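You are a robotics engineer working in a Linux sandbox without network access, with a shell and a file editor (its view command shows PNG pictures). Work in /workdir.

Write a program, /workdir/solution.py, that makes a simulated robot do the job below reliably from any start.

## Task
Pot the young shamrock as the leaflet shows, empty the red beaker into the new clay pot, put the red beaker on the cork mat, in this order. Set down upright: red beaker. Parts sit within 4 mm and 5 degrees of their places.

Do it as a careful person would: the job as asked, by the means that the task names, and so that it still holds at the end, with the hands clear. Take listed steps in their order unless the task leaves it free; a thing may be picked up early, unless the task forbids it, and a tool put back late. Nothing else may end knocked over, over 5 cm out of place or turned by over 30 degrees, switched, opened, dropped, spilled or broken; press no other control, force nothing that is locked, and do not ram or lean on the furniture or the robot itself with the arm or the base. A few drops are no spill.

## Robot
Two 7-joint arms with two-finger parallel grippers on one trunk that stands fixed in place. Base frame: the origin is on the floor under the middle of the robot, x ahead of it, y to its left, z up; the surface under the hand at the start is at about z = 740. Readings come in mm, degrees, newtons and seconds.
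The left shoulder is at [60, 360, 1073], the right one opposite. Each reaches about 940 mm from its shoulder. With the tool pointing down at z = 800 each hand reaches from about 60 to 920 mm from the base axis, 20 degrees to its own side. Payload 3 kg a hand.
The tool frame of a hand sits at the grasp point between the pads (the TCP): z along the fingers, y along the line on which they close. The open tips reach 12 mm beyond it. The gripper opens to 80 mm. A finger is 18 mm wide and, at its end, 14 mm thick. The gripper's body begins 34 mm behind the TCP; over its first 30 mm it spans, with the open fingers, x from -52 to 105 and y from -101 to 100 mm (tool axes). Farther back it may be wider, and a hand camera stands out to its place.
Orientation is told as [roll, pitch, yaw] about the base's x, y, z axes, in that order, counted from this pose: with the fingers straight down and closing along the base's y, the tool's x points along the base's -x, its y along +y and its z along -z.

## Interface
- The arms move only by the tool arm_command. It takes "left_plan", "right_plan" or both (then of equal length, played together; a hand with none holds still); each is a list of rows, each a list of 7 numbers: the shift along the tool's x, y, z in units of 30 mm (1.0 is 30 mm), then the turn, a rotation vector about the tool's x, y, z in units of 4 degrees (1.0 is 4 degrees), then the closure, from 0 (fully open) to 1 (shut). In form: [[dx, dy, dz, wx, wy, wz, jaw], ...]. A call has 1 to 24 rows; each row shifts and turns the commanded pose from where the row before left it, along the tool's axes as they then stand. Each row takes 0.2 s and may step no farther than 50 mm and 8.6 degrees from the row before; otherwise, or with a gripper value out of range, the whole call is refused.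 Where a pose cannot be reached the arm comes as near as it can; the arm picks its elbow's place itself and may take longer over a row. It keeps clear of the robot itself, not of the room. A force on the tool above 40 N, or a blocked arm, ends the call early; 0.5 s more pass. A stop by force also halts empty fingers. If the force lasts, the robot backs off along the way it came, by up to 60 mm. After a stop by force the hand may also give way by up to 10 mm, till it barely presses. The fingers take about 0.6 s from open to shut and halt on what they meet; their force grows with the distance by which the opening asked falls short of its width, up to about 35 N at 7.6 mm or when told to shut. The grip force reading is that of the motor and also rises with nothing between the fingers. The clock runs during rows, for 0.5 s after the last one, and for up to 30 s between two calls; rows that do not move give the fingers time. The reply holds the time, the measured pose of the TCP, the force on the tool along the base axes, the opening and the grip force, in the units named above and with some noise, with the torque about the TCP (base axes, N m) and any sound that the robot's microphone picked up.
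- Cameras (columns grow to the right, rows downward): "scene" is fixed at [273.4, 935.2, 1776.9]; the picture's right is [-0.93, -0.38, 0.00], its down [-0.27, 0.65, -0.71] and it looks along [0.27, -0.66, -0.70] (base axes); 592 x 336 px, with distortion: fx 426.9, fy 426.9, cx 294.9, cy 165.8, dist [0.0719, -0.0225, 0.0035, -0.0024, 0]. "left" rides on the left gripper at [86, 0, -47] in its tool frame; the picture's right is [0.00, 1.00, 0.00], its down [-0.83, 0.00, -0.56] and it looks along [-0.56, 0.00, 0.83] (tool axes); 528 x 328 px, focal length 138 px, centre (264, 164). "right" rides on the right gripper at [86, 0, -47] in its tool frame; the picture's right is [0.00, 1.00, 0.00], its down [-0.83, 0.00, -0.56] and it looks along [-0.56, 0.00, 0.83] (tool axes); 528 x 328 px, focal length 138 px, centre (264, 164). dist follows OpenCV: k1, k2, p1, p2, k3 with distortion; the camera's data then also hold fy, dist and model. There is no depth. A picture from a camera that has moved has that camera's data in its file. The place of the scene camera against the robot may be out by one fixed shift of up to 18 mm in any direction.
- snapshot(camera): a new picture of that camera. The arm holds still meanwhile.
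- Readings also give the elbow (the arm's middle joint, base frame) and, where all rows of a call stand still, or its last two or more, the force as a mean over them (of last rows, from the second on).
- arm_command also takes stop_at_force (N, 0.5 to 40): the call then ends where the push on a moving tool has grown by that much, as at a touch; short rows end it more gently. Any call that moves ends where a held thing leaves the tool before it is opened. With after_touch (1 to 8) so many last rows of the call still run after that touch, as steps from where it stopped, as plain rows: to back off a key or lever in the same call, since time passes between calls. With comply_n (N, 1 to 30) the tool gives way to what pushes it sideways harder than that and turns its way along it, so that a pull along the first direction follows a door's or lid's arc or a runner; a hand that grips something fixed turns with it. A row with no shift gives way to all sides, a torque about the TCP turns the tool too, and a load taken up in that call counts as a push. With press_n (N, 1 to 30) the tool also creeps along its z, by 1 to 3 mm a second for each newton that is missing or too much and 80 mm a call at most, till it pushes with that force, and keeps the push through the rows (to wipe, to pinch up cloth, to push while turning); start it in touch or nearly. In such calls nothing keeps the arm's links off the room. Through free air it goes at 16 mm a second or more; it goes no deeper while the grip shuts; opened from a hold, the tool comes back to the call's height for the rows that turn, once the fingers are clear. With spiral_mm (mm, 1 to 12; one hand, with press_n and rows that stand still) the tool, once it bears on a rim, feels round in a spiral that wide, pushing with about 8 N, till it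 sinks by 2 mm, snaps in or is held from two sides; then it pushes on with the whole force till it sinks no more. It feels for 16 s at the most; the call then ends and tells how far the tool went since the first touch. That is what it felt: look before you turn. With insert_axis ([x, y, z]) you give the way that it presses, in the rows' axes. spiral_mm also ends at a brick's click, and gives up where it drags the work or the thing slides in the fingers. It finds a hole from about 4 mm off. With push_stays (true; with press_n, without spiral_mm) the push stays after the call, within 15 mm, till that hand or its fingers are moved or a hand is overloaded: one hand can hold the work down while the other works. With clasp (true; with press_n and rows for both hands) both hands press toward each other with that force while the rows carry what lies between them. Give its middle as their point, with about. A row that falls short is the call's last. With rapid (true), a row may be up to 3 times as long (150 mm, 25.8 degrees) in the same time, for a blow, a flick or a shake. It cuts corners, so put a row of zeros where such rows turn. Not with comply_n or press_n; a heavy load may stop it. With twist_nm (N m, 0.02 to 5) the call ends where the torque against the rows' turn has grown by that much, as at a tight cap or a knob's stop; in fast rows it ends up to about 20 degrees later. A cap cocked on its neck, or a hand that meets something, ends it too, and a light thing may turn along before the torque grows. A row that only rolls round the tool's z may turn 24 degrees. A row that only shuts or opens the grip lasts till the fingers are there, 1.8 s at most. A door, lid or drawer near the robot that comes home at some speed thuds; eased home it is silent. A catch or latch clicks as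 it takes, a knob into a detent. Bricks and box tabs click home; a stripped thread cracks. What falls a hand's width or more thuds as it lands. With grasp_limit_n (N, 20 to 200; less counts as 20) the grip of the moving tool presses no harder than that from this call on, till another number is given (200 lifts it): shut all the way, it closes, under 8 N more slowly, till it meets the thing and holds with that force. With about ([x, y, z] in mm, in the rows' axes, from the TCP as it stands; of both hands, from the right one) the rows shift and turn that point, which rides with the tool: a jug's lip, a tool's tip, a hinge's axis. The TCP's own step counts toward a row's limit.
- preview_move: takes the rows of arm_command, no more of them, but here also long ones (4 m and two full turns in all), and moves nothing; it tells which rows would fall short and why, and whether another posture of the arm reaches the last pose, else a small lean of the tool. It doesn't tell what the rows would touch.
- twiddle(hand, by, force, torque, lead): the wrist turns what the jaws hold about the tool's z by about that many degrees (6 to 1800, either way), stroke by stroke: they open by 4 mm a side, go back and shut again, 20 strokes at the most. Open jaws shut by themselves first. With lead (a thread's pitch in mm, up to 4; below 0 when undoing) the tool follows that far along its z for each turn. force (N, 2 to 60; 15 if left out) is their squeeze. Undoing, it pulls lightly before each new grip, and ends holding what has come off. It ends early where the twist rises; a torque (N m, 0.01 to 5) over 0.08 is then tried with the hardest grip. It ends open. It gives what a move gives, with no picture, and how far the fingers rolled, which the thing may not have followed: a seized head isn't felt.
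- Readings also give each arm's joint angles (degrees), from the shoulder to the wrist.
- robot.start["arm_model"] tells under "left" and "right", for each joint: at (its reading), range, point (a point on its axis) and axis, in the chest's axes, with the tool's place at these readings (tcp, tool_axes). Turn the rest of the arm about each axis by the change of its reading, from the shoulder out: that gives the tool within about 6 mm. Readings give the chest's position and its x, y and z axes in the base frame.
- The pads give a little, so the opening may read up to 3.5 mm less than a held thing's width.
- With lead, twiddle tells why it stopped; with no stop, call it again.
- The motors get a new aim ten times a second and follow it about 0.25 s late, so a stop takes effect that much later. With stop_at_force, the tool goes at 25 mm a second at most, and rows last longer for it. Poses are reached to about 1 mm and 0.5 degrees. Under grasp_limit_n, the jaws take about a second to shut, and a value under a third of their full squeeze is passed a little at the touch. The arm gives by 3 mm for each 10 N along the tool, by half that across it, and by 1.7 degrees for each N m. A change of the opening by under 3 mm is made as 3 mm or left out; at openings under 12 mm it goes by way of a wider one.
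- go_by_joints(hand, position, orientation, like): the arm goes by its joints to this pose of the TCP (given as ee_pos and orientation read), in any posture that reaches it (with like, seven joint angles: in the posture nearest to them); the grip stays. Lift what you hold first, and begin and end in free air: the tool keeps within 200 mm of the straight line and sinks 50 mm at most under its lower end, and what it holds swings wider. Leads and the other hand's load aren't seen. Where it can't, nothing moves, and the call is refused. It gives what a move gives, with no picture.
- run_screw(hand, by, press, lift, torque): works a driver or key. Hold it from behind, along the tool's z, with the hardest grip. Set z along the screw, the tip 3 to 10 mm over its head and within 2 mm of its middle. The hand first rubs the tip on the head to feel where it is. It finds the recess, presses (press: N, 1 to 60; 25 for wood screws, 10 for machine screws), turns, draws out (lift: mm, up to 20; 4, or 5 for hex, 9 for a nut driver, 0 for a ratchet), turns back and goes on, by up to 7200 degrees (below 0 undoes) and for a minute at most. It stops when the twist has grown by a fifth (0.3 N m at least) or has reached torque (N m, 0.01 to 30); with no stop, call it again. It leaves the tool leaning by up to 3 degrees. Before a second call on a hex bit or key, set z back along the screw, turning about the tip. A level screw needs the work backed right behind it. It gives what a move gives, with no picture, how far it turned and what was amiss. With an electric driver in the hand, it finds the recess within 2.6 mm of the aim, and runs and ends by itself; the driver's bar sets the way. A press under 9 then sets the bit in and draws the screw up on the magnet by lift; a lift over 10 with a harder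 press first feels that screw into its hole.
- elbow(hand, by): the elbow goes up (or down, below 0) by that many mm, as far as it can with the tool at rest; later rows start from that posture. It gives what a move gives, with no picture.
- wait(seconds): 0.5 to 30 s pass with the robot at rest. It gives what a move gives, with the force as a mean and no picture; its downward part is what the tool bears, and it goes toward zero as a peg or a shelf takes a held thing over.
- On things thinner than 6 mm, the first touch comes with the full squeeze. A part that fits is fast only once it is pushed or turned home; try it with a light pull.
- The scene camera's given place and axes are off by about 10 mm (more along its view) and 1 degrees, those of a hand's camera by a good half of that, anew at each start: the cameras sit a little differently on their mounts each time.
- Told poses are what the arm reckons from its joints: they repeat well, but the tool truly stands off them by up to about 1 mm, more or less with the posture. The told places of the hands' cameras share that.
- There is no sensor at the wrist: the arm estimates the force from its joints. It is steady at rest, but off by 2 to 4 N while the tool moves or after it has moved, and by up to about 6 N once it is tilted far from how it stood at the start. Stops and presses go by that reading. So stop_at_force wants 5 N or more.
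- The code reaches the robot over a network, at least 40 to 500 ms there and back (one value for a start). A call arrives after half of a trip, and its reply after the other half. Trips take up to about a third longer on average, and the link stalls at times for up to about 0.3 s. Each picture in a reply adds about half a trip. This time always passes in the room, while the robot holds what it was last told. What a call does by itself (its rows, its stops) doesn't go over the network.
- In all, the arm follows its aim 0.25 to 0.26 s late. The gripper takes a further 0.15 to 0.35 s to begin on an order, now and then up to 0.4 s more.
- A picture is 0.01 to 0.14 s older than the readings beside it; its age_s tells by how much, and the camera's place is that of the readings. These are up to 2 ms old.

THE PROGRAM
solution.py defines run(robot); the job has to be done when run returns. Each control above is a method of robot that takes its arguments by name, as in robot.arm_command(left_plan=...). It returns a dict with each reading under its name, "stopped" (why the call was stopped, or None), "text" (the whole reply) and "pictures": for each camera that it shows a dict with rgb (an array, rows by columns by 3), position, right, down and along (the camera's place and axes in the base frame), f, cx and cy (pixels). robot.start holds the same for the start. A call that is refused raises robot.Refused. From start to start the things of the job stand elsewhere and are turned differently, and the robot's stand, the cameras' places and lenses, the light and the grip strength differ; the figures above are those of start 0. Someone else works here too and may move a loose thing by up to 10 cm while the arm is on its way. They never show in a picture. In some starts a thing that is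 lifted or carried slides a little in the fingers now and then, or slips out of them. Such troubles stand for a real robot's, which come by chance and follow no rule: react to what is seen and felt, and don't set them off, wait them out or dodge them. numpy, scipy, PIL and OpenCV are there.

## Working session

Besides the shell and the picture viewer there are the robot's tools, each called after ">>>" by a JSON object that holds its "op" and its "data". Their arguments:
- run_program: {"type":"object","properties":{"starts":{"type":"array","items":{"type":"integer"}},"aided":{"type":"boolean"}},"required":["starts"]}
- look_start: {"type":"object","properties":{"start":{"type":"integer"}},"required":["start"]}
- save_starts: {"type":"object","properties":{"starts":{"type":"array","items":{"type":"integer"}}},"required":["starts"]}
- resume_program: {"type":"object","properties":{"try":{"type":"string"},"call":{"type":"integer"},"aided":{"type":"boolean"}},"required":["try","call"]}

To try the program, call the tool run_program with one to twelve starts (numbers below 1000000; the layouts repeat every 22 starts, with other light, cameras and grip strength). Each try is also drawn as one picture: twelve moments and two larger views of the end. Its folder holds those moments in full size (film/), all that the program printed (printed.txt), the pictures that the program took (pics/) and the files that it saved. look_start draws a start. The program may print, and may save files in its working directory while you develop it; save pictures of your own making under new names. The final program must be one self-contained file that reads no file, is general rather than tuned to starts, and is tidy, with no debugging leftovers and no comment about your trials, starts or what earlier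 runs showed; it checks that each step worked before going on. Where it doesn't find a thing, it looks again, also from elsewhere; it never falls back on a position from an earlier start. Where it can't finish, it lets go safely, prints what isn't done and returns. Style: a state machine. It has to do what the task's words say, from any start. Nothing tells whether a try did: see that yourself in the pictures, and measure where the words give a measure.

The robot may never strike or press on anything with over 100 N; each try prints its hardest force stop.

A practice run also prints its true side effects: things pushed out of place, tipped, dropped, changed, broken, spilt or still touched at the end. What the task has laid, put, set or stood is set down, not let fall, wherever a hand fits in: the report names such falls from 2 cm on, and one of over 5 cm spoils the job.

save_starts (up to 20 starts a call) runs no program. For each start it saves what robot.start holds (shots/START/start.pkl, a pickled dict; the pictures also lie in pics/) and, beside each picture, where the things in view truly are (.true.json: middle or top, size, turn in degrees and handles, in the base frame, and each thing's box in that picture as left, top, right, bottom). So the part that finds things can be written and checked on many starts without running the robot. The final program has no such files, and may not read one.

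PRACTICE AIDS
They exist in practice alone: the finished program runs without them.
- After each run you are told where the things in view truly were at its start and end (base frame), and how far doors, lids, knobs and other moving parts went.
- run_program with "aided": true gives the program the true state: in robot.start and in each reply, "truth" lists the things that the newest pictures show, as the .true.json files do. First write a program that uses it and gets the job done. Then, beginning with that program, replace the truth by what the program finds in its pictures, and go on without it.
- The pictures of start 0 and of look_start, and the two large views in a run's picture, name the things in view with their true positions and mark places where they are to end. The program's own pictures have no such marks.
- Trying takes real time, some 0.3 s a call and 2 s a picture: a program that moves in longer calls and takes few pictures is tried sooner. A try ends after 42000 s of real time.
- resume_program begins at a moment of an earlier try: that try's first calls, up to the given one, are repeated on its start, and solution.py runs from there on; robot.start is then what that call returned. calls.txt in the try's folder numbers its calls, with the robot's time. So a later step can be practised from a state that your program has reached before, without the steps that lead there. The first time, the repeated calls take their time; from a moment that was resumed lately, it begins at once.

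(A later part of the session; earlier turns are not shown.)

```bash
cd /workdir && cat src/30_eyes.py src/40_planner.py
```

```text
# ------------------------------------------------------------------------------------------------------ vision

# Spans of hue, saturation and brightness, all from logarithms of the colour against that of the table top.
ANY = (-999.0, 999.0)
COLOURS = {
    "stand": ((20, 42), (0.17, 0.45), (-2.2, -0.35)),
    "saucer": ((174, 200), (0.17, 9.0), ANY),
    "pot": ((21, 37), (0.38, 9.0), ANY),
    "drainage disc": ((28, 80), (0.027, 0.13), (-1.3, 9.0)),
    "pale": ((10, 90), (-1.0, 0.4), (-1.3, 9.0)),
    "coir disc": ((39, 52), (0.42, 0.85), ANY),
    "shamrock": (ANY, (-1.0, 0.25), (-9.0, -0.7)),
    "leaves": ((108, 150), (0.2, 9.0), ANY),
    "label": ((71, 92), (0.45, 9.0), ANY),
    "block": ((38, 57), (0.18, 0.46), (-2.0, -0.38)),
    "beaker": ((0, 19), (0.36, 9.0), ANY),
    "mat": ((50, 63), (0.29, 0.5), (-0.8, 0.3)),
    "leaflet": (ANY, (-1.0, 0.3), (-0.3, 9.0)),
}

# How each thing is searched for: the colour and height of slices through it, and the turns to try.
SEARCHES = {
    "saucer": ([("saucer", 25)], [0]),
    "pot": ([("pot", 10), ("pot", 45), ("pot", 84)], [0]),
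    "beaker": ([("beaker", 10), ("beaker", 70), ("beaker", 135)], [0]),
    "stand": ([("stand", 20)], range(0, 180, 5)),
    "mat": ([("mat", 5)], range(0, 90, 5)),
    "shamrock": ([("shamrock", 8), ("leaves", 80), ("leaves", 100)], [0]),
    "label": ([("label", 22), ("label", 40)], range(-180, 0, 8)),
    "leaflet": ([("leaflet", 130), ("leaflet", 180), ("leaflet", 230)], range(-114, -65, 3)),
    "coir disc": ([("coir disc", 12)], [0]),
    "drainage disc": ([("drainage disc", 11)], [0]),
}
TABLE_REGION = ((500.0, 1130.0), (-660.0, 660.0))

# How far a fit may shift and turn a pose along and about its own axes.
RESTING = (20.0, 20.0, 0.0, 0.0, 0.0, 10.0)
NUDGED = (3.0, 3.0, 0.0, 0.0, 0.0, 1.0)
MOUNTED = (4.0, 4.0, 8.0, 0.6, 0.6, 0.6)

# The radius of the shamrock's leaves as seen from straight above, all the way round from its x axis.
FOLIAGE = (37, 43, 46, 47, 44, 36, 38, 40, 43, 44, 46, 45, 41, 39, 41, 43, 44, 45,
           43, 42, 40, 40, 41, 42, 42, 42, 37, 35, 36, 39, 41, 43, 41, 44, 41, 38)
FOLIAGE_HEIGHT, FOLIAGE_EYE = 80.0, 240.0

Fit = namedtuple("Fit", "pose support count")


class Camera:
    """What has been learnt about a hand camera: its true seat on the mount, and the colour it gives the table."""

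    def __init__(self):
        self.mount, self.white = np.eye(4), None


class View:
    """One picture of a hand camera."""

    def __init__(self, picture, camera, tool, opening, load=None):
        self.rgb, self.camera, self.tool, self.opening = picture["rgb"].astype(np.float32), camera, tool, opening
        self.load = load or World()
        self.told = frame(picture["position"], np.column_stack([picture[k] for k in ("right", "down", "along")]))
        self.focal, self.centre = picture["f"], np.array([picture["cx"], picture["cy"]]) - 0.5
        self.maps = {}

    @property
    def eye(self):
        return place_of(self.told @ self.camera.mount)

    def project(self, points, mount=None):
        """The pixels of points; those behind the camera land far outside of the picture."""
        pose = self.told @ (self.camera.mount if mount is None else mount)
        local = (points - place_of(pose)) @ pose[:3, :3]
        return np.clip(local[..., :2] / np.maximum(local[..., 2:], 1e-3) * self.focal + self.centre, -2e4, 2e4)

    def likeness(self, colour):
        """How much each pixel looks like a colour, from 0 to 1."""
        if colour not in self.maps:
            rgb = cv2.GaussianBlur(self.rgb, (0, 0), 1.2 if colour == "drainage disc" else 0.6) / self.camera.white
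            red, green, blue = np.moveaxis(np.log(rgb + 0.02), -1, 0)
            hue = (np.degrees(np.arctan2(green - blue, red - green)) + 90) % 360 - 90
            features = hue, np.hypot(green - blue, red - green), np.log(rgb.mean(axis=-1) + 0.02)
            result = np.ones_like(hue)
            for feature, (low, high), soft in zip(features, COLOURS[colour], (5.0, 0.008 + 0.12 * features[1], 0.2)):
                result *= np.clip(0.5 + np.minimum(feature - low, high - feature) / soft, 0.0, 1.0)
            self.maps[colour] = result.astype(np.float32)
        return self.maps[colour]

    def unhidden(self, margin, subject=None):
        """1 where the own gripper, grown by a margin, and its load, unless that is the subject, hide nothing."""
        mask = np.ones(self.rgb.shape[:2], np.float32)
        solids = [apply(self.tool, corners(np.array(box) + (-margin, margin)))
                  for box in fingers(self.opening) + [((-20, 20), (-100, 100), (-40, -34))]]
        solids += [apply(pose, SHAPES[name].skin) for name, pose in self.load.without(subject).items()]
        for solid in solids:
            cv2.fillConvexPoly(mask, cv2.convexHull(np.rint(self.project(solid)).astype(np.int32)), 0.0)
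        return mask

    @staticmethod
    def sample(image, pixels):
        return map_coordinates(image, [pixels[..., 1], pixels[..., 0]], order=1)

    def outline(self, name, pose, world):
        """Points of a thing on its outline, as far as nothing hides them, with their pixels and outward normals."""
        parts, polygons = [], []
        for hull in SHAPES[name].hulls:
            pixels = self.project(apply(pose, hull)).astype(np.float32)
            loop = cv2.convexHull(pixels, returnPoints=False)[:, 0]
            loop = np.append(loop, loop[0])
            shares = np.linspace(0, 1, 16, endpoint=False)[:, None, None]
            points = (hull[loop[:-1]] * (1 - shares) + hull[loop[1:]] * shares).swapaxes(0, 1).reshape(-1, 3)
            steps = np.repeat(np.diff(pixels[loop], axis=0), len(shares), axis=0)
            walked = np.concatenate([[0.0], np.cumsum(np.linalg.norm(np.diff(self.project(apply(pose, points)),
                                                                               axis=0), axis=1).clip(0, 40))])
            marks = np.arange(0.5, walked[-1], max(1.5, walked[-1] / 200))
            points = np.column_stack([np.interp(marks, walked, axis) for axis in points.T])
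            parts.append((points, unit(steps[np.searchsorted(walked, marks) - 1][:, ::-1] * (1, -1))))
            polygons.append(pixels[loop])
        points, normals = (np.vstack(column) for column in zip(*parts))
        placed = apply(pose, points)
        pixels = self.project(placed)
        unhidden = cv2.erode(self.unhidden(1.5, name), np.ones((3, 3)), borderValue=0)
        free = np.minimum(*(self.sample(unhidden, pixels + side * normals) for side in (3, -3))) > 0.99
        for polygon in polygons if len(polygons) > 1 else []:
            free &= np.array([cv2.pointPolygonTest(polygon, tuple(p), False) < 0 for p in pixels + normals], bool)
        lengths = np.minimum(np.arange(3.0, 240.0, 3.0), np.linalg.norm(self.eye - placed[free], axis=1)[:, None])
        rays = placed[free][:, None] + unit(self.eye - placed[free])[:, None] * lengths[..., None]
        free[free] = world.without(name).distance(rays, 2.0, table=False).min(axis=1, initial=2.0) > 0.5
        return points[free], pixels[free], normals[free]

    def edges(self, colour, pixels, normals, reach):
        """How far along each normal the colour ends, and where such an edge was found."""
        steps = np.arange(-reach - 3, reach + 3.01, 0.25)
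        line = pixels[:, None] + steps[:, None] * normals[:, None]
        rgb = np.stack([self.sample(self.rgb[..., c], line) for c in range(3)], axis=-1)
        colours = (colour, "pale") if colour == "drainage disc" else (colour,)
        like = np.cumsum(np.mean([self.sample(self.likeness(each), line) for each in colours], axis=0), axis=1)
        contrast = np.linalg.norm(rgb[:, 15:-9] - rgb[:, 9:-15], axis=-1)
        ending = (like[:, 9:-15] - like[:, :-24] - like[:, 24:] + like[:, 15:-9]) / 9
        peak = np.zeros(contrast.shape, bool)
        peak[:, 1:-1] = (contrast[:, 1:-1] >= contrast[:, :-2]) & (contrast[:, 1:-1] >= contrast[:, 2:])
        score = peak * (contrast > 4) * (ending > 0.2) * ending * np.sqrt(contrast)
        score *= 1 - 0.4 * (steps[12:-12] / reach) ** 2
        best = score.argmax(axis=1).clip(1, score.shape[1] - 2)
        before, top, after = (np.take_along_axis(contrast, best[:, None] + k, axis=1)[:, 0] for k in (-1, 0, 1))
        fraction = np.clip(0.5 * (before - after) / np.minimum(before - 2 * top + after, -1e-6), -1, 1)
        return steps[best + 12] + 0.25 * fraction, score.max(axis=1, initial=0.0) > 0


def grid_of(region, cell):
    return np.stack(np.meshgrid(*(np.arange(low, high, cell) for low, high in region), indexing="ij"), axis=-1)


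def raised(grid, z):
    return np.concatenate([grid, np.full(grid.shape[:-1] + (1,), float(z))], axis=-1)


def learn_white(views):
    """The table top is the commonest pale colour at the table's height."""
    points = raised(grid_of(((540, 900), (-500, 500)), 8), TABLE).reshape(-1, 3)
    samples = []
    for view in views:
        pixels = view.project(points)
        pixels = pixels[view.sample(view.unhidden(12), pixels) > 0.99]
        samples.append(np.column_stack([view.sample(view.rgb[..., c], pixels) for c in range(3)]))
    samples = np.vstack(samples)
    white = np.median(samples, axis=0)
    for _ in range(3):
        white = np.median(samples[np.ptp(np.log((samples + 2) / white), axis=1) < 0.08], axis=0)
    return white


def search(name, views, world, region=TABLE_REGION, base=TABLE, margin=2.0):
    """The free place where slices through a thing best match its colours in the views, and how well they do."""
    slices, yaws = SEARCHES[name]
    shape, cell = SHAPES[name], 8.0 if name == "leaflet" else 3.0
    grid = grid_of(region, cell)
    half = int(shape.radius / cell) + 8
    local = grid_of([(-half * cell, (half + 0.5) * cell)] * 2, cell)
    scores = np.zeros((len(yaws),) + grid.shape[:2], np.float32)
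    for colour, height in slices:
        points = raised(grid, base + height)
        total, weight = np.zeros(grid.shape[:2], np.float32), np.zeros(grid.shape[:2], np.float32)
        for view in views:
            pixels = view.project(points).astype(np.float32)
            trust = cv2.remap(view.unhidden(margin), pixels, None, cv2.INTER_LINEAR)
            trust *= (300 / np.linalg.norm(points - view.eye, axis=-1)) ** 2
            total += trust * cv2.remap(view.likeness(colour), pixels, None, cv2.INTER_LINEAR)
            weight += trust
        plan = total / (weight + 0.05)
        for score, yaw in zip(scores, yaws):
            section = raised(local, height) @ turning(UP * yaw)
            solid = shape.distance(section) < cell * 0.6
            inside = cv2.fillConvexPoly(np.zeros(solid.shape, np.uint8), cv2.convexHull(
                cv2.findNonZero(solid.astype(np.uint8))), 1)
            gap = cv2.distanceTransform(1 - inside, cv2.DIST_L2, 3)
            around = (gap > 1.5) & (gap < 5)
            if name == "leaflet":
                # Only the ends of a board tell it from what lies before and behind it.
                around &= np.abs(section[..., 0]) > 215
                inside[np.abs(section[..., 0]) < 165] = 0
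            kernel = inside / inside.sum() - 0.7 * around / around.sum()
            score += cv2.filter2D(plan, -1, kernel.astype(np.float32), borderType=cv2.BORDER_CONSTANT) / len(slices)
    scores[:, world.without(name, "mat", "block").distance(raised(grid, base + 10), 30.0, table=False) < 8] = 0
    turn, row, column = np.unravel_index(scores.argmax(), scores.shape)
    return upright(*grid[row, column], base, yaws[turn]), float(scores.max())


def fit(views, world, freedom, reaches=(10, 6, 3, 2, 1.5), cameras=(), about=None):
    """Fit the outlines of some things, and the mounts of some cameras, to the edges in the views.

    The freedom of each thing is told along and about its own axes, or those of the frame given as about.
    """
    starts = {**{name: world[name] for name in freedom}, **{camera: camera.mount for camera in cameras}}
    spreads = {**freedom, **{camera: MOUNTED for camera in cameras}}
    unknowns = [(key, axis) for key in starts for axis in range(6) if spreads[key][axis]]
    values = np.zeros(len(unknowns))

    def pose_at(key, values):
        change = np.zeros(6)
        for (owner, axis), value in zip(unknowns, values):
            if owner == key:
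                change[axis] = value * spreads[key][axis]
        pivot = starts[key] if about is None else about
        return pivot @ frame(change[:3], turning(change[3:])) @ inverse(pivot) @ starts[key]

    def misses(group, values):
        view, name, points, targets, normals = group
        mount = pose_at(view.camera, values) if view.camera in cameras else None
        return np.sum((view.project(apply(pose_at(name, values), points), mount) - targets) * normals, axis=1)

    for reach in reaches:
        groups, counts = [], dict.fromkeys(freedom, 0)
        for view, name in product(views, freedom):
            points, pixels, normals = view.outline(name, pose_at(name, values), world)
            # From very near, a millimetre is more than a pixel and counts as the unit of error.
            zoom = np.maximum(1.0, view.focal / np.linalg.norm(apply(pose_at(name, values), points) - view.eye, axis=1))
            offsets, found = view.edges(name, pixels, normals, reach * (np.median(zoom) if len(zoom) else 1.0))
            counts[name] += len(points)
            targets = pixels + offsets[:, None] * normals
            groups.append((view, name, points[found], targets[found], (normals / zoom[:, None])[found]))
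        errors = np.concatenate([misses(group, values) for group in groups])
        slopes = np.column_stack([np.concatenate([
            (misses(group, values + 0.01 * nudge) - misses(group, values)) / 0.01
            if key in (group[1], group[0].camera) else np.zeros(len(group[2])) for group in groups])
            for (key, _), nudge in zip(unknowns, np.eye(len(unknowns)))])
        step = np.zeros(len(unknowns))
        for scale in reach * np.array([1.0, 0.5, 0.3, 0.2, 0.2]):
            weighted = slopes.T / (1 + ((errors + slopes @ step) / scale) ** 2)
            step = -np.linalg.solve(weighted @ slopes + 2 * np.eye(len(step)), weighted @ errors + 2 * values)
        values += step
        for camera in cameras:
            camera.mount = pose_at(camera, values)
    close = dict.fromkeys(freedom, 0)
    for group in groups:
        close[group[1]] += int(np.sum(np.abs(misses(group, values)) < 0.9))
    return {name: Fit(pose_at(name, values), close[name] / max(counts[name], 1), close[name]) for name in freedom}


def darkness(views, world, point):
    """How dark a point looks in the views that show it, against the table; None if none does."""
    levels = [view.sample(view.rgb[..., 1], view.project(point[None]))[0] / view.camera.white[1] for view in views
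              if view.sample(view.unhidden(2), view.project(point[None]))[0] > 0.99
              and world.distance(np.linspace(point, view.eye, 80)[2:], table=False).min() > 0]
< truncated lines 265-302 >
... 14, 22, 30) for camera_up in (False, True)]


def tuft_grip(azimuth, radius, aside, height, skew, lean, cost):
    """A pinch on one tuft of leaves: the root ball is too soft to be gripped."""
    place = radius * heading(azimuth) + aside * heading(azimuth + 90) + UP * height
    return Grip(frame(place, leaning(azimuth + 180 + skew, lean)), cost)


HANDLING = {
    "stand": Handling([grip for azimuth in (0, 90, 180)
                       for grip in wall_grips(RECESS + 77.7 * heading(azimuth) + UP * 21, azimuth, 0, 0, (0, 20, -20))],
                      50, (17, 24), 44, 200, 0, (6, 1, 4, 3, 6, 2)),
    "saucer": Handling(wall_grips((68.7, 0, 26.4), 0, 27, 2), 22, (2.5, 9), 14, 200, 20, (6, 0.7, 4, 5, 8, 2)),
    "pot": Handling(wall_grips((67.5, 0, 86), 0, 7, 5), 34, (4.5, 10.5), 24, 200, 0, (6, 0.7, 4, 4, 8, 2)),
    "drainage disc": Handling(disc_grips(12), 78, (51, 58), 62, 20, 46, (2, 0.3, 1, 0.1, 0.3, 0)),
    "coir disc": Handling(disc_grips(13), 78, (51, 58), 62, 20, 46, (2, 0.3, 1, 0.1, 0.3, 0)),
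    "shamrock": Handling([tuft_grip(17, 13, -1.5, 104, -11, 22, 0), tuft_grip(17, 13, -1.5, 104, -11, 29, 0.3),
                          tuft_grip(165, 12, 2, 110, -4, 23, 2), tuft_grip(165, 12, 2, 110, -4, 29, 2.3),
                          tuft_grip(235, 13.5, 0, 105, -13, 13, 6), tuft_grip(306, 14, -6, 107, -13, 15, 10),
                          tuft_grip(306, 14, -6, 107, -13, 24, 12), tuft_grip(91, 8, 0, 109, -18, 15, 16)],
                         80, (28, 41), 50, 20, 0, (2, 2, 2, 6, 6, 6)),
    "label": Handling([Grip(frame(UP * height, leaning(90, lean)), cost)
                       for lean, height, cost in ((20, 38, 0), (28, 38, 1), (35, 38, 2), (13, 42, 1.5), (7, 47, 3))],
                      72, (52, 58), 68, 200, 0, (3, 0.5, 3, 0.5, 6, 1)),
    "beaker": Handling([Grip(backed(frame(UP * 58, leaning(0, 86, True)), 2), 0)],
                       80, (49, 58), 80, 200, 0, (6, 0.5, 2, 1, 8, 1)),
}
ROUND = ("saucer", "pot", "drainage disc", "coir disc", "beaker")

# The pour: at each tilt of the beaker, how far its lip is from the pot's axis and above the pot's foot.
POUR = ((0, 100, 250), (30, 90, 226), (60, 74, 172), (85, 62, 116), (100, 59, 104), (116, 58, 104), (128, 58, 115),
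        (140, 59, 126), (146, 60, 130))
LIP = np.array([29.0, 0.0, 140.0])


def spins(pose):
    return np.array([pose @ upright(yaw=yaw) for yaw in range(0, 360, 15)])


def placings(name, pose):
    """The goals of setting a thing down. A goal is a sequence of the thing's poses."""
    return (spins(pose) if name in ROUND + ("shamrock",) else pose[None])[:, None]


def pourings(pot):
    """The goals of pouring from any side; the hand is on either side of the beaker, and turned off the leaves."""
    return np.array([[around @ upright(-radius, 0, height, -15 * np.sign(side)) @ frame(axes=turning((0, tilt, 0)))
                      @ upright(*-LIP, side) for tilt, radius, height in POUR]
                     for around in spins(pot) for side in (90, -90, 60, -60)])


# ---------------------------------------------------------------------------------------------------- planning

STANDOFF = 45.0

Transfer = namedtuple("Transfer", "cost arm name start grip joints goals")
Delivery = namedtuple("Delivery", "path goal")


def densified(poses, step=25.0, turn=10.0):
    dense = [poses[0]]
    for first, second in zip(poses, poses[1:]):
        count = int(max(np.divide(apart(first, second), (step, turn)))) + 1
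        dense += [blend(first, second, share / count) for share in range(1, count + 1)]
    return np.array(dense)


def aloft(tool):
    """A tool pose, raised until the hand passes over everything on the table."""
    return shifted(tool, UP * max(0.0, TABLE + 350 - 100 * tool[2, 2] ** 2 - tool[2, 3]))


def assess(arm, tools, riders, world, margin):
    """The cost of each sequence of tool poses, infinite if it is out of reach or too tight, and its first posture."""
    count, length = tools.shape[:2]
    gaps = world.clearance(tools.reshape(-1, 4, 4), riders).reshape(count, length).min(axis=1)
    costs, joints = np.full(count, np.inf), np.zeros((count, 7))
    free = (gaps >= margin) & (np.linalg.norm(place_of(tools) - arm.chain.shoulder, axis=-1).max(axis=1) < 1000)
    if free.any():
        postures, strain = arm.chain.solve(tools[free].reshape(-1, 4, 4))
        strain[arm.chain.clearance(postures, world) < 4] = np.inf
        costs[free] = strain.reshape(-1, length).max(axis=1) + 20 / (gaps[free] + 5)
        joints[free] = postures[::length]
    return costs, joints


def passable(arm, joints, tools, world):
    """The last posture on a way through tool poses; None if the arm cannot follow it or would touch something."""
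    postures, strain = arm.chain.trace(joints, densified(tools))
    return postures[-1] if np.isfinite(strain) and arm.chain.clearance(postures, world).min() > 3 else None


def assess_picks(arm, name, starts, grip, world):
    tools = starts @ grip
    before = backed(tools, STANDOFF)
    keys = np.stack([tools, before, shifted(before, UP * 60), np.array([aloft(tool) for tool in before])], axis=1)
    return assess(arm, keys, gripper_points(HANDLING[name].gap), world.without(name), 2.0)


def assess_goals(arm, name, goals, grip, world):
    """The cost and first posture of each goal, and the goals raised to where the hand fits."""
    handling, world = HANDLING[name], world.without(name)
    riders = gripper_points(handling.release)
    if goals.shape[1] > 1:
        riders = np.vstack([gripper_points(handling.widths[1]), apply(inverse(grip), SHAPES[name].skin)])
        return (*assess(arm, goals[:, ::2] @ grip, riders, world, 2.0), goals)
    goals, tight = goals.copy(), np.ones(len(goals), bool)
    for _ in range(handling.drop // 2):
        tight[tight] = world.clearance(goals[tight, 0] @ grip, riders, 3.0) < 1.5
        if not tight.any():
            break
        goals[tight, 0, 2, 3] += 2
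    tools = goals[:, 0] @ grip
    return (*assess(arm, np.stack([tools, backed(tools, STANDOFF)], axis=1), riders, world, 1.5), goals)


def carry_path(name, start, end, turn, grip, world):
    """Poses of a thing from start to end, turning it about the vertical and passing low over what is in the way."""
    count = int(max(np.linalg.norm(place_of(end - start)[:2]) / 25, abs(turn) / 10)) + 2
    track = np.array([frame(place_of(start) + share * place_of(end - start) * (1, 1, 0),
                            turning(UP * turn * (share - 1)) @ end[:3, :3]) for share in np.linspace(0, 1, count)])
    riders = np.vstack([SHAPES[name].skin, apply(grip, gripper_points(HANDLING[name].widths[1]))])
    track[:, 2, 3] = min(start[2, 3], end[2, 3])
    track[[0, -1], 2, 3] = start[2, 3], end[2, 3]
    tight = np.ones(count, bool)
    while tight.any():
        tight[tight] = world.clearance(track[tight], riders) < 22
        track[tight, 2, 3] += 8
    heights = maximum_filter1d(track[:, 2, 3], 5)
    track[:, 2, 3] = np.minimum(np.maximum.accumulate(heights), np.maximum.accumulate(heights[::-1])[::-1])
    return track


def deliver(arm, joints, name, start, goal, grip, world):
    """The way on which an arm takes a held thing from its pose to just above a goal; None if there is none."""
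    world = world.without(name)
    turn = wrapped(yaw_of(goal[0]) - yaw_of(start))
    for turn in [turn, turn - 360 * np.sign(turn)][:1 + (abs(turn) > 90)]:
        path = carry_path(name, start, goal[0], turn, grip, world)
        if passable(arm, joints, np.concatenate([[start], path, goal]) @ grip, world) is not None:
            return Delivery(path, goal)
    return None


def posture_change(first, second):
    return np.abs(first - second) @ (0.3, 0.3, 1.0, 0.3, 1.5, 0.5, 0.5)


def plan_delivery(arm, name, start, goals, world):
    """The best way to one of the goals for the thing that an arm holds."""
    grip = inverse(start) @ arm.pose
    costs, joints, goals = assess_goals(arm, name, goals, grip, world)
    costs += posture_change(joints, arm.joints) + np.linalg.norm(place_of(goals[:, 0] - start), axis=1) / 100
    ways = (deliver(arm, arm.joints, name, start, goals[k], grip, world)
            for k in np.argsort(costs)[:12] if np.isfinite(costs[k]))
    return next(filter(None, ways), None)


def plan_transfer(arms, name, goals, world):
    """The best arm and grip to take a thing to one of the goals; None if there is none."""
    starts = spins(world[name]) if name in ROUND else world[name][None]
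    options = []
    for arm, grip in product(arms, HANDLING[name].grips):
        pick_costs, picks = assess_picks(arm, name, starts, grip.tool, world)
        if np.isfinite(pick_costs).any():
            goal_costs, places, raised_goals = assess_goals(arm, name, goals, grip.tool, world)
            costs = grip.cost + pick_costs[:, None] + goal_costs + posture_change(picks[:, None], places)
            options += [(Transfer(costs[i, j], arm, name, starts[i], grip.tool, picks[i], goals), raised_goals[j])
                        for i, j in zip(*np.nonzero(np.isfinite(costs)))]
    for transfer, goal in sorted(options, key=lambda option: option[0].cost)[:25]:
        arm, tool = transfer.arm, transfer.start @ transfer.grip
        before = backed(tool, STANDOFF)
        if (passable(arm, transfer.joints, [tool, before, aloft(before)], world.without(name)) is not None
                and deliver(arm, transfer.joints, name, transfer.start, goal, transfer.grip, world)):
            return transfer
    return None


def free_spots(name, world, ground):
    """Places on the known ground where a thing can be put aside, and the room round it there."""
    spots = raised(grid_of(TABLE_REGION, 20.0), TABLE).reshape(-1, 3)
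    spots = spots[[cv2.pointPolygonTest(ground, tuple(spot[:2]), True) > 0.7 * SHAPES[name].radius for spot in spots]]
    room = np.min([world.without(name).distance(spots + UP * z, 180.0, table=False) for z in (3, 80)], axis=0)
    room -= SHAPES[name].radius
    return spots[room > 14], room[room > 14]


def spread_spots(arms, name, world, ground, central):
    """A few free spots, well apart: the roomy and near ones first, and if asked those that both arms reach."""
    spots, room = free_spots(name, world, ground)
    reaches = [np.linalg.norm((spots - arm.chain.shoulder)[:, :2], axis=1) for arm in arms]
    reach = np.max(reaches, axis=0) if central else np.min(reaches, axis=0) + 30
    costs = np.maximum(reach, 730) / 30 + 100 / room + np.linalg.norm(spots - place_of(world[name]), axis=1) / 300
    for _ in range(8):
        if np.isfinite(costs).any():
            spot = spots[costs.argmin()]
            costs[np.linalg.norm(spots - spot, axis=1) < 55] = np.inf
            yield spot


def pickable(arms, name, world):
    starts = spins(world[name]) if name in ROUND else world[name][None]
    return any(np.isfinite(assess_picks(arm, name, starts, grip.tool, world)[0]).any()
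               for arm, grip in product(arms, HANDLING[name].grips))


def plan_detour(arms, name, goals, world, ground, other, limit):
    """Put the thing itself, or another one that is in its way, aside, so that the transfer costs less than a limit."""
    if not pickable(arms, other, world):
        return None
    for spot in spread_spots(arms, other, world, ground, other == name):
        options = []
        for yaw in range(0, 360, 60) if other == name == "shamrock" else [0]:
            aside = upright(*spot, yaw)
            second = plan_transfer(arms, name, goals, world.moved(other, aside))
            if second and second.cost < limit:
                any_turn = other in ROUND or other != name
                options.append((second.cost, placings(other, aside) if any_turn else aside[None, None]))
        for _, asides in sorted(options, key=lambda option: option[0]):
            first = plan_transfer(arms, other, asides, world)
            if first:
                return first
    return None


def plan_step(arms, name, goals, world, ground, loose):
    """The next transfer toward taking a thing to a goal; it may put a loose thing, or this one, aside first."""
    direct = plan_transfer(arms, name, goals, world)
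    if direct and direct.cost < 15:
        return direct
    limit = direct.cost - 6 if direct else np.inf
    for other in loose:
        freed = other != name and plan_transfer(arms, name, goals, world.without(other))
        detour = freed and freed.cost < limit and plan_detour(arms, name, goals, world, ground, other, limit)
        if detour:
            return detour
    return (name in loose and plan_detour(arms, name, goals, world, ground, name, limit)) or direct


def assembled(world, stand):
    return World({**world, "stand": stand, **{name: stand @ seat for name, seat in SEATS.items()}})


def workable(arms, world, stand):
    """Whether the label can be put in, and the soil poured, with the stand in this pose."""
    done = assembled(world, stand).without("beaker")
    if min(np.linalg.norm((place_of(done["pot"]) - arm.chain.shoulder)[:2]) for arm in arms) > 840:
        return False
    label = plan_transfer(arms, "label", done["label"][None, None], done.moved("label", world["label"]))
    return label and label.cost < 15 and any(np.isfinite(assess_goals(
        arm, "beaker", pourings(done["pot"]), HANDLING["beaker"].grips[0].tool, done)[0]).any() for arm in arms)


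def plan_stand(arms, world, ground):
    """The smallest move of the stand that makes it workable; None if there is none."""
    moves = [(distance / 42 + abs(turn) / 26 + 3 * (distance > 42 or abs(turn) > 26), distance * heading(azimuth), turn)
             for distance in (0, 21, 42, 70, 100, 140) for azimuth in range(0, 360 if distance else 1, 30)
             for turn in (0, 13, -13, 26, -26, 50, -50, 90, -90, 135, -135, 180)]
    skin = SHAPES["stand"].skin
    for _, shift, turn in sorted(moves, key=lambda move: move[0]):
        stand = shifted(world["stand"], shift) @ upright(yaw=turn)
        if (min(cv2.pointPolygonTest(ground, tuple(p[:2]), True) for p in apply(stand, SHAPES["stand"].hulls[0])) > -15
                and world.without("stand").clearance(stand[None], skin, table=False)[0] > 10
                and workable(arms, world, stand)):
            transfer = plan_transfer(arms, "stand", stand[None, None], world)
            if transfer:
                return transfer
    return None


def plan_view(arm, eye, target, world):
    """The easiest tool pose that has the camera at the eye with the target well in view, and its posture."""
    axes = [leaning(azimuth, lean) for azimuth in range(0, 360, 20) for lean in (-28, -14, 0, 14)]
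    tools = np.array([frame(eye - a @ LENS, a) for a in axes if (a @ GAZE) @ unit(target - eye) > 0.925])
    costs, joints = assess(arm, tools[:, None], gripper_points(80), world, 12.0)
    best = np.argmin(costs + posture_change(joints, arm.joints))
    return (tools[best], joints[best]) if np.isfinite(costs[best]) else None
```

```bash
cd /workdir && cat src/50_job.py
```

```text
# --------------------------------------------------------------------------------------------------------- job

# The steps in their order, each with the thing that it is aimed at.
BEARERS = {"saucer": "stand", "pot": "saucer", "drainage disc": "pot", "coir disc": "pot", "shamrock": "pot",
           "label": "stand", "soil": "pot", "beaker": "mat"}

# Where the left camera surveys the table from, with the hand's azimuth and lean; the right one mirrors it.
SURVEY = (((570, 330, 1080), 0, -8), ((700, 400, 1050), -80, -15), ((600, 60, 1080), -15, -15),
          ((720, -10, 1040), 75, -10), ((550, 200, 1010), -25, 12))
PARKED = (430.0, 480.0, 1120.0)
LANDMARKS = ("saucer", "pot", "beaker", "stand", "mat")
TOUCH = 7.0


class Stuck(Exception):
    """The job cannot go on."""


class Job:
    """The state machine. Each state is a method that returns the next state."""

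    def __init__(self, robot):
        self.robot, self.readings = robot, dict(robot.start)
        self.arms = [Arm(robot, side, self.readings) for side in ("left", "right")]
        self.cameras = {arm: Camera() for arm in self.arms}
        self.world, self.ground = World(), None
        self.todo, self.flaws, self.tries = list(BEARERS), [], dict.fromkeys(BEARERS, 0)
        self.arm = self.name = self.transfer = self.asides = self.held = self.delivery = None

    def run(self):
        state = self.survey
        try:
            while state:
                state = state()
        except (Stuck, self.robot.Refused) as reason:
            print("Stopped:", reason)
            self.let_go()
        for arm in self.arms:
            self.park(arm)
        for line in self.flaws + [step + ": not done" for step in self.todo]:
            print(line)

    # States

    def survey(self):
        """Look over the table with both hands, calibrate their cameras and find every thing."""
        views = self.sweep()
        for camera in self.cameras.values():
            camera.white = learn_white([view for view in views if view.camera is camera])
        for name in LANDMARKS:
            self.world[name] = search(name, views, self.world, margin=12)[0]
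        fit(views, self.world, dict.fromkeys(LANDMARKS, RESTING), (8, 6, 4, 3, 2, 1.5), tuple(self.cameras.values()))
        missing = [name for name in SEARCHES if not self.find(name, views)]
        for name in missing:
            self.world.pop(name, None)
        for name in missing:
            if name != "leaflet":
                self.seek(name)
        slots = [darkness(views, self.world, place_of(self.world["stand"] @ upright(yaw=yaw) @ frame(SLOT)))
                 for yaw in (0, 180)]
        self.world["stand"] = self.world["stand"] @ upright(yaw=180 * ((slots[1] or 0) > (slots[0] or 0)))
        self.ground = cv2.convexHull(np.vstack([apply(pose, SHAPES[name].skin)[:, :2]
                                                for name, pose in self.world.items()]).astype(np.float32))
        if not self.examine("shamrock"):
            self.seek("shamrock")
        return self.choose

    def choose(self):
        """Plan the next transfer: the next step itself, or one that makes room for it."""
        if not self.todo:
            return None
        step = self.todo[0]
        self.tries[step] += 1
        if self.tries[step] > 10:
            raise Stuck("too many tries at the " + step)
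        goals = self.goals()
        if step == "saucer" and not workable(self.arms, self.world, self.world["stand"]):
            self.transfer = plan_stand(self.arms, self.world, self.ground)
        else:
            loose = [name for name in reversed(self.todo) if name not in ("soil", "label")]
            self.transfer = plan_step(self.arms, step.replace("soil", "beaker"), goals, self.world, self.ground, loose)
        if not self.transfer:
            raise Stuck("no way to handle the " + step)
        self.arm, self.name = self.transfer.arm, self.transfer.name
        self.asides = None if self.transfer.goals is goals else self.transfer.goals
        self.world[self.name] = self.transfer.start
        return self.approach

    def approach(self):
        """Bring the open jaws round the thing by stages, looking at each whether it is still there."""
        arm, name, grip = self.arm, self.name, self.transfer.grip
        before, opening = backed(grip, STANDOFF), HANDLING[name].gap
        rise = max(0.0, SHAPES[name].height + 12 - apply(before, gripper_points(opening))[:, 2].min())
        stages = densified([shifted(before, UP * rise), before, grip][int(rise < 5):], step=30)
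        if not self.travel(arm, self.world[name] @ stages[0], self.transfer.joints, opening):
            return self.recover
        for stage in [*stages[1:], grip]:
            if not (self.confirm(name, self.look(arm))
                    and arm.follow([self.world[name] @ stage], step=10, stop_at_force=TOUCH)):
                return self.recover
        return self.grasp

    def grasp(self):
        """Close the jaws and lift; their opening and the camera tell whether the thing is held."""
        arm, handling = self.arm, HANDLING[self.name]
        arm.set_jaws(0, grasp_limit_n=handling.squeeze)
        if not handling.widths[0] < arm.opening < handling.widths[1]:
            return self.recover
        self.held = inverse(arm.pose) @ self.world[self.name]
        if arm.follow([shifted(arm.pose, UP * 24)], step=8) and self.weigh_up(self.look(arm)):
            return self.carry
        return self.recover

    def carry(self):
        """Take the thing to just above its goal, and correct that by sight until both agree."""
        arm, name = self.arm, self.name
        for looks in range(5):
            start = arm.pose @ self.held
            self.delivery = plan_delivery(arm, name, start, self.goals() if self.asides is None else self.asides,
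                                          self.world)
            if not self.delivery:
                return self.divert
            if not arm.follow(self.delivery.path @ inverse(self.held), step=25, turn=5):
                return self.recover
            distance, angle = apart(start, shifted(self.delivery.path[-1], UP * (start - self.delivery.path[-1])[2, 3]))
            if looks and distance < 2.5 and angle < 2:
                break
            view = self.look(arm)
            if not self.weigh_up(view):
                return self.recover
            if self.asides is None and not self.confirm(BEARERS[self.todo[0]], view):
                self.seek("mat" if self.todo[0] == "beaker" else "stand")
                if name == "saucer" and not workable(self.arms, self.world, self.world["stand"]):
                    return self.divert
        return self.pour if len(self.delivery.goal) > 1 else self.set_down

    def divert(self):
        """The goal cannot be reached with this grip: head for a free spot."""
        if self.asides is not None and len(self.asides) > 24:
            raise Stuck("nowhere to put the " + self.name)
        self.world[self.name] = self.arm.pose @ self.held
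        self.asides = np.concatenate([spins(frame(spot))[:, None]
                                      for spot in spread_spots([self.arm], self.name, self.world, self.ground, False)])
        return self.carry

    def pour(self):
        """Tip the beaker slowly with its lip between the leaves and the rim, and right it again."""
        arm, tools = self.arm, self.delivery.goal @ inverse(self.held)
        emptied = arm.follow(tools[:4], step=15, turn=4) and arm.follow(tools[4:], step=5, turn=1)
        if emptied:
            self.robot.wait(seconds=1.0)
            self.todo.pop(0)
        reached = np.argmin([apart(arm.pose, tool)[1] for tool in tools])
        if arm.follow(tools[reached::-1], step=15, turn=5) and self.weigh_up(self.look(arm)):
            return self.carry
        return self.recover

    def set_down(self):
        """Lower the thing until it rests, let go and draw back."""
        arm, name, handling = self.arm, self.name, HANDLING[self.name]
        goal = self.delivery.goal[0]
        tool = goal @ inverse(self.held)
        overshoot = 0.0 if handling.drop and self.asides is None or name == "shamrock" else 1.5
        arm.follow([shifted(tool, UP * -overshoot)], step=5, stop_at_force=TOUCH)
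        if name == "label" and (arm.pose - tool)[2, 3] > 3:
            arm.command([[0.0] * 6 + [arm.closure]], press_n=8, spiral_mm=4,
                        insert_axis=(-arm.pose[2, :3]).tolist())
        if arm.opening < handling.widths[0]:
            return self.recover
        if (arm.pose - tool)[2, 3] > 4 and self.tries[self.todo[0]] < 8:
            self.tries[self.todo[0]] += 1
            arm.follow([shifted(arm.pose, UP * 20)], step=10)
            return self.carry
        self.world[name] = shifted(goal, UP * ((TABLE if self.asides is not None else self.seat()[2, 3]) - goal[2, 3]))
        self.release()
        return self.check

    def check(self):
        """Measure where the thing has come to rest; the step is done if that is its place."""
        name = self.name
        if not self.examine(name, BEARERS[name] if self.asides is None else None):
            self.seek(name)
        elif self.asides is None:
            miss = np.linalg.norm(place_of(self.world[name] - self.seat()))
            if miss < (15 if name == "beaker" else 3.5):
                self.todo.pop(0)
            elif name.endswith("disc") or self.tries[name] > 5:
                self.flaws.append("%s: %.0f mm off its place" % (self.todo.pop(0), miss))
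        return self.choose

    def recover(self):
        """The thing has been moved, missed or lost, or something is in the way: draw back and look again."""
        if self.held is not None:
            self.world[self.name] = upright(*place_of(self.arm.pose @ self.held)[:2], TABLE)
        self.let_go()
        self.seek(self.name)
        return self.choose

    # What the states share: goals

    def seat(self):
        """The place of the thing of the present step; the stack is kept to the middle of what is already in it."""
        step = self.todo[0]
        if step not in SEATS:
            return shifted(self.world["mat"], UP * SHAPES["mat"].height)
        seat = self.world["stand"] @ SEATS[step]
        centres = [place_of(seat)] + [place_of(self.world[part]) for part in self.placed() if step != "label"]
        return shifted(seat, ((np.min(centres, axis=0) + np.max(centres, axis=0)) / 2 - place_of(seat)) * (1, 1, 0))

    def placed(self):
        return [part for part in SEATS if part not in self.todo]

    def goals(self):
        return pourings(self.world["pot"]) if self.todo[0] == "soil" else placings(self.todo[0], self.seat())

    # Looking

    def look(self, arm):
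        picture = self.robot.snapshot(camera=arm.side)["pictures"][arm.side]
        load = World({self.name: arm.pose @ self.held} if self.held is not None and arm is self.arm else {})
        return View(picture, self.cameras[arm], arm.pose, arm.opening, load)

    def sweep(self):
        """Pictures of the whole table."""
        views = []
        for arm in self.arms:
            for eye, azimuth, lean in SURVEY:
                axes = leaning(azimuth * arm.outward, lean)
                tool = frame(np.multiply(eye, (1, arm.outward, 1)) - axes @ LENS, axes)
                self.travel(arm, tool, arm.chain.solve(tool[None])[0][0])
                views.append(self.look(arm))
        return views

    def look_from(self, eye, target):
        """A picture from a given place, as a list that is empty if no hand gets there."""
        for arm in sorted(self.arms, key=lambda arm: (arm is not self.arm, -arm.outward * target[1])):
            choice = plan_view(arm, eye, target, self.world)
            if choice and self.travel(arm, *choice):
                return [self.look(arm)]
        return []

    def find(self, name, views, region=TABLE_REGION):
        """Search the views for a thing on the table. True if it is found."""
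        pose, score = search(name, views, self.world, ((840, 1200), region[1]) if name == "leaflet" else region)
        pose = shifted(pose, UP * 7 * (name == "label"))
        result = fit(views, self.world.moved(name, pose), {name: RESTING}, (6, 4, 3, 2, 1.5))[name]
        found = score > 0.3 and (result.support > 0.3 or name in ("shamrock", "leaflet"))
        if found:
            self.note(name, result.pose)
        return found

    def note(self, name, pose):
        """Enter a thing's new pose, and take along what belongs to it."""
        if name == "stand" and name in self.world:
            pose = pose @ upright(yaw=180 * (abs(wrapped(yaw_of(pose) - yaw_of(self.world[name]))) > 90))
        stack = ["stand"] + self.placed()
        if name in stack and name in self.world:
            change = pose @ inverse(self.world[name])
            self.world.update({part: change @ self.world[part] for part in stack})
        if name == "label" and self.held is None and self.tries["label"] <= 1:
            self.world["block"] = shifted(pose, UP * -7)
        self.world[name] = pose

    def confirm(self, name, view):
        """Whether a view shows a thing about where it is thought to be; its pose is refined."""
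        result = fit([view], self.world.without(*view.load), {name: NUDGED}, (6, 4, 2, 1.5))[name]
        if name == "shamrock":
            heart = view.project(apply(self.world[name], ring(25, FOLIAGE_HEIGHT, 12)))
            return view.sample(view.likeness("leaves"), heart).mean() > 0.5
        if result.support > 0.3:
            self.note(name, result.pose)
        return result.support > 0.3

    def examine(self, name, bearer=None):
        """Measure a thing, and the one that bears it, from close above. True if it is about where it was thought."""
        foot = place_of(self.world[name])
        eye = foot + UP * (FOLIAGE_EYE if name == "shamrock" else SHAPES[name].height + 190)
        for view in self.look_from(eye - 130 * self.world[name][:3, 1] * (name == "label"), foot):
            if bearer:
                self.confirm(bearer, view)
            result = (fit_foliage(view, self.world[name]) if name == "shamrock"
                      else fit([view], self.world, {name: RESTING})[name])
            if result.support > (0.6 if name == "shamrock" else 0.3):
                self.note(name, result.pose)
                return True
        return False

    def seek(self, name):
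        """Find a thing that is not where it was: first round that place, then all over the table."""
        if name in self.world:
            last, views = place_of(self.world[name]), []
            for offset in ((-130, 70, 320), (-130, -70, 320)):
                views += self.look_aloft(last + offset) if self.held is not None else self.look_from(last + offset, last)
            region = [(centre - 240, centre + 240) for centre in last[:2]]
            if views and self.find(name, views, region) and (name != "shamrock" or self.examine(name)):
                return
        if self.held is not None or not self.find(name, self.sweep()) or (name == "shamrock" and not self.examine(name)):
            raise Stuck("cannot find the " + name)

    def look_aloft(self, place):
        """A picture with the load held high near a place, as a list that is empty if the arm cannot do so."""
        arm, goals = self.arm, spins(upright(*place[:2], TABLE + 150))[:, None]
        delivery = plan_delivery(arm, self.name, arm.pose @ self.held, goals, self.world)
        return [self.look(arm)] if delivery and arm.follow(delivery.path @ inverse(self.held)) else []

    def weigh_up(self, view):
        """Measure how the thing sits in the hand. False if it is not there."""
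        name, handling = self.name, HANDLING[self.name]
        if self.arm.opening < handling.widths[0] - 2:
            return False
        result = fit([view], view.load, {name: handling.play}, (14, 9, 6, 4, 2, 1.5), about=view.tool)[name]
        if result.support > 0.3:
            hanging = upright(*place_of(result.pose), yaw_of(view.load[name]))
            self.held = inverse(view.tool) @ (hanging if name == "shamrock" else result.pose)
        return True

    # Moving

    def travel(self, arm, tool, joints, opening=80):
        """Take an empty hand to a pose, straight if that is free and else from above. True if it got there."""
        for other in self.arms:
            if other is not arm:
                self.park(other)
        self.arm, arm.closure = arm, 1 - opening / 80
        way = densified([arm.pose, tool])
        posture = passable(arm, arm.joints, way, self.world)
        if (posture is None or posture_change(posture, joints) > 0.8
                or self.world.clearance(way, gripper_points(80), 40.0).min() < 25):
            high = aloft(tool)
            arm.follow([aloft(arm.pose)])
            posture = passable(arm, joints, [tool, high], World())
            if posture is None or not arm.swing(high, posture):
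                return False
            return arm.follow([shifted(tool, UP * min(90, (high - tool)[2, 3]))]) and arm.follow(
                [tool], step=8, stop_at_force=TOUCH)
        return arm.follow([tool], step=45, turn=8)

    def park(self, arm):
        tool = frame(np.multiply(PARKED, (1, arm.outward, 1)), POINTING_DOWN)
        if apart(arm.pose, tool)[0] > 20:
            arm.follow([aloft(arm.pose)])
            arm.swing(tool, arm.chain.solve(tool[None])[0][0])

    def release(self):
        arm, handling = self.arm, HANDLING[self.name]
        if arm.closure == 1:
            arm.set_jaws(handling.release)
        if self.name == "shamrock":
            arm.set_jaws(80)
        self.held = None
        arm.follow([backed(arm.pose, STANDOFF)], step=10)

    def let_go(self):
        """Lower whatever is still held until it rests, open the jaws and draw back."""
        if self.held is not None and self.arm.opening > HANDLING[self.name].widths[0] - 2:
            height = (self.arm.pose @ self.held)[2, 3] - TABLE
            self.arm.follow([shifted(self.arm.pose, UP * -height)], step=5, stop_at_force=TOUCH)
        if self.name:
            self.release()


def run(robot):
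    Job(robot).run()
```

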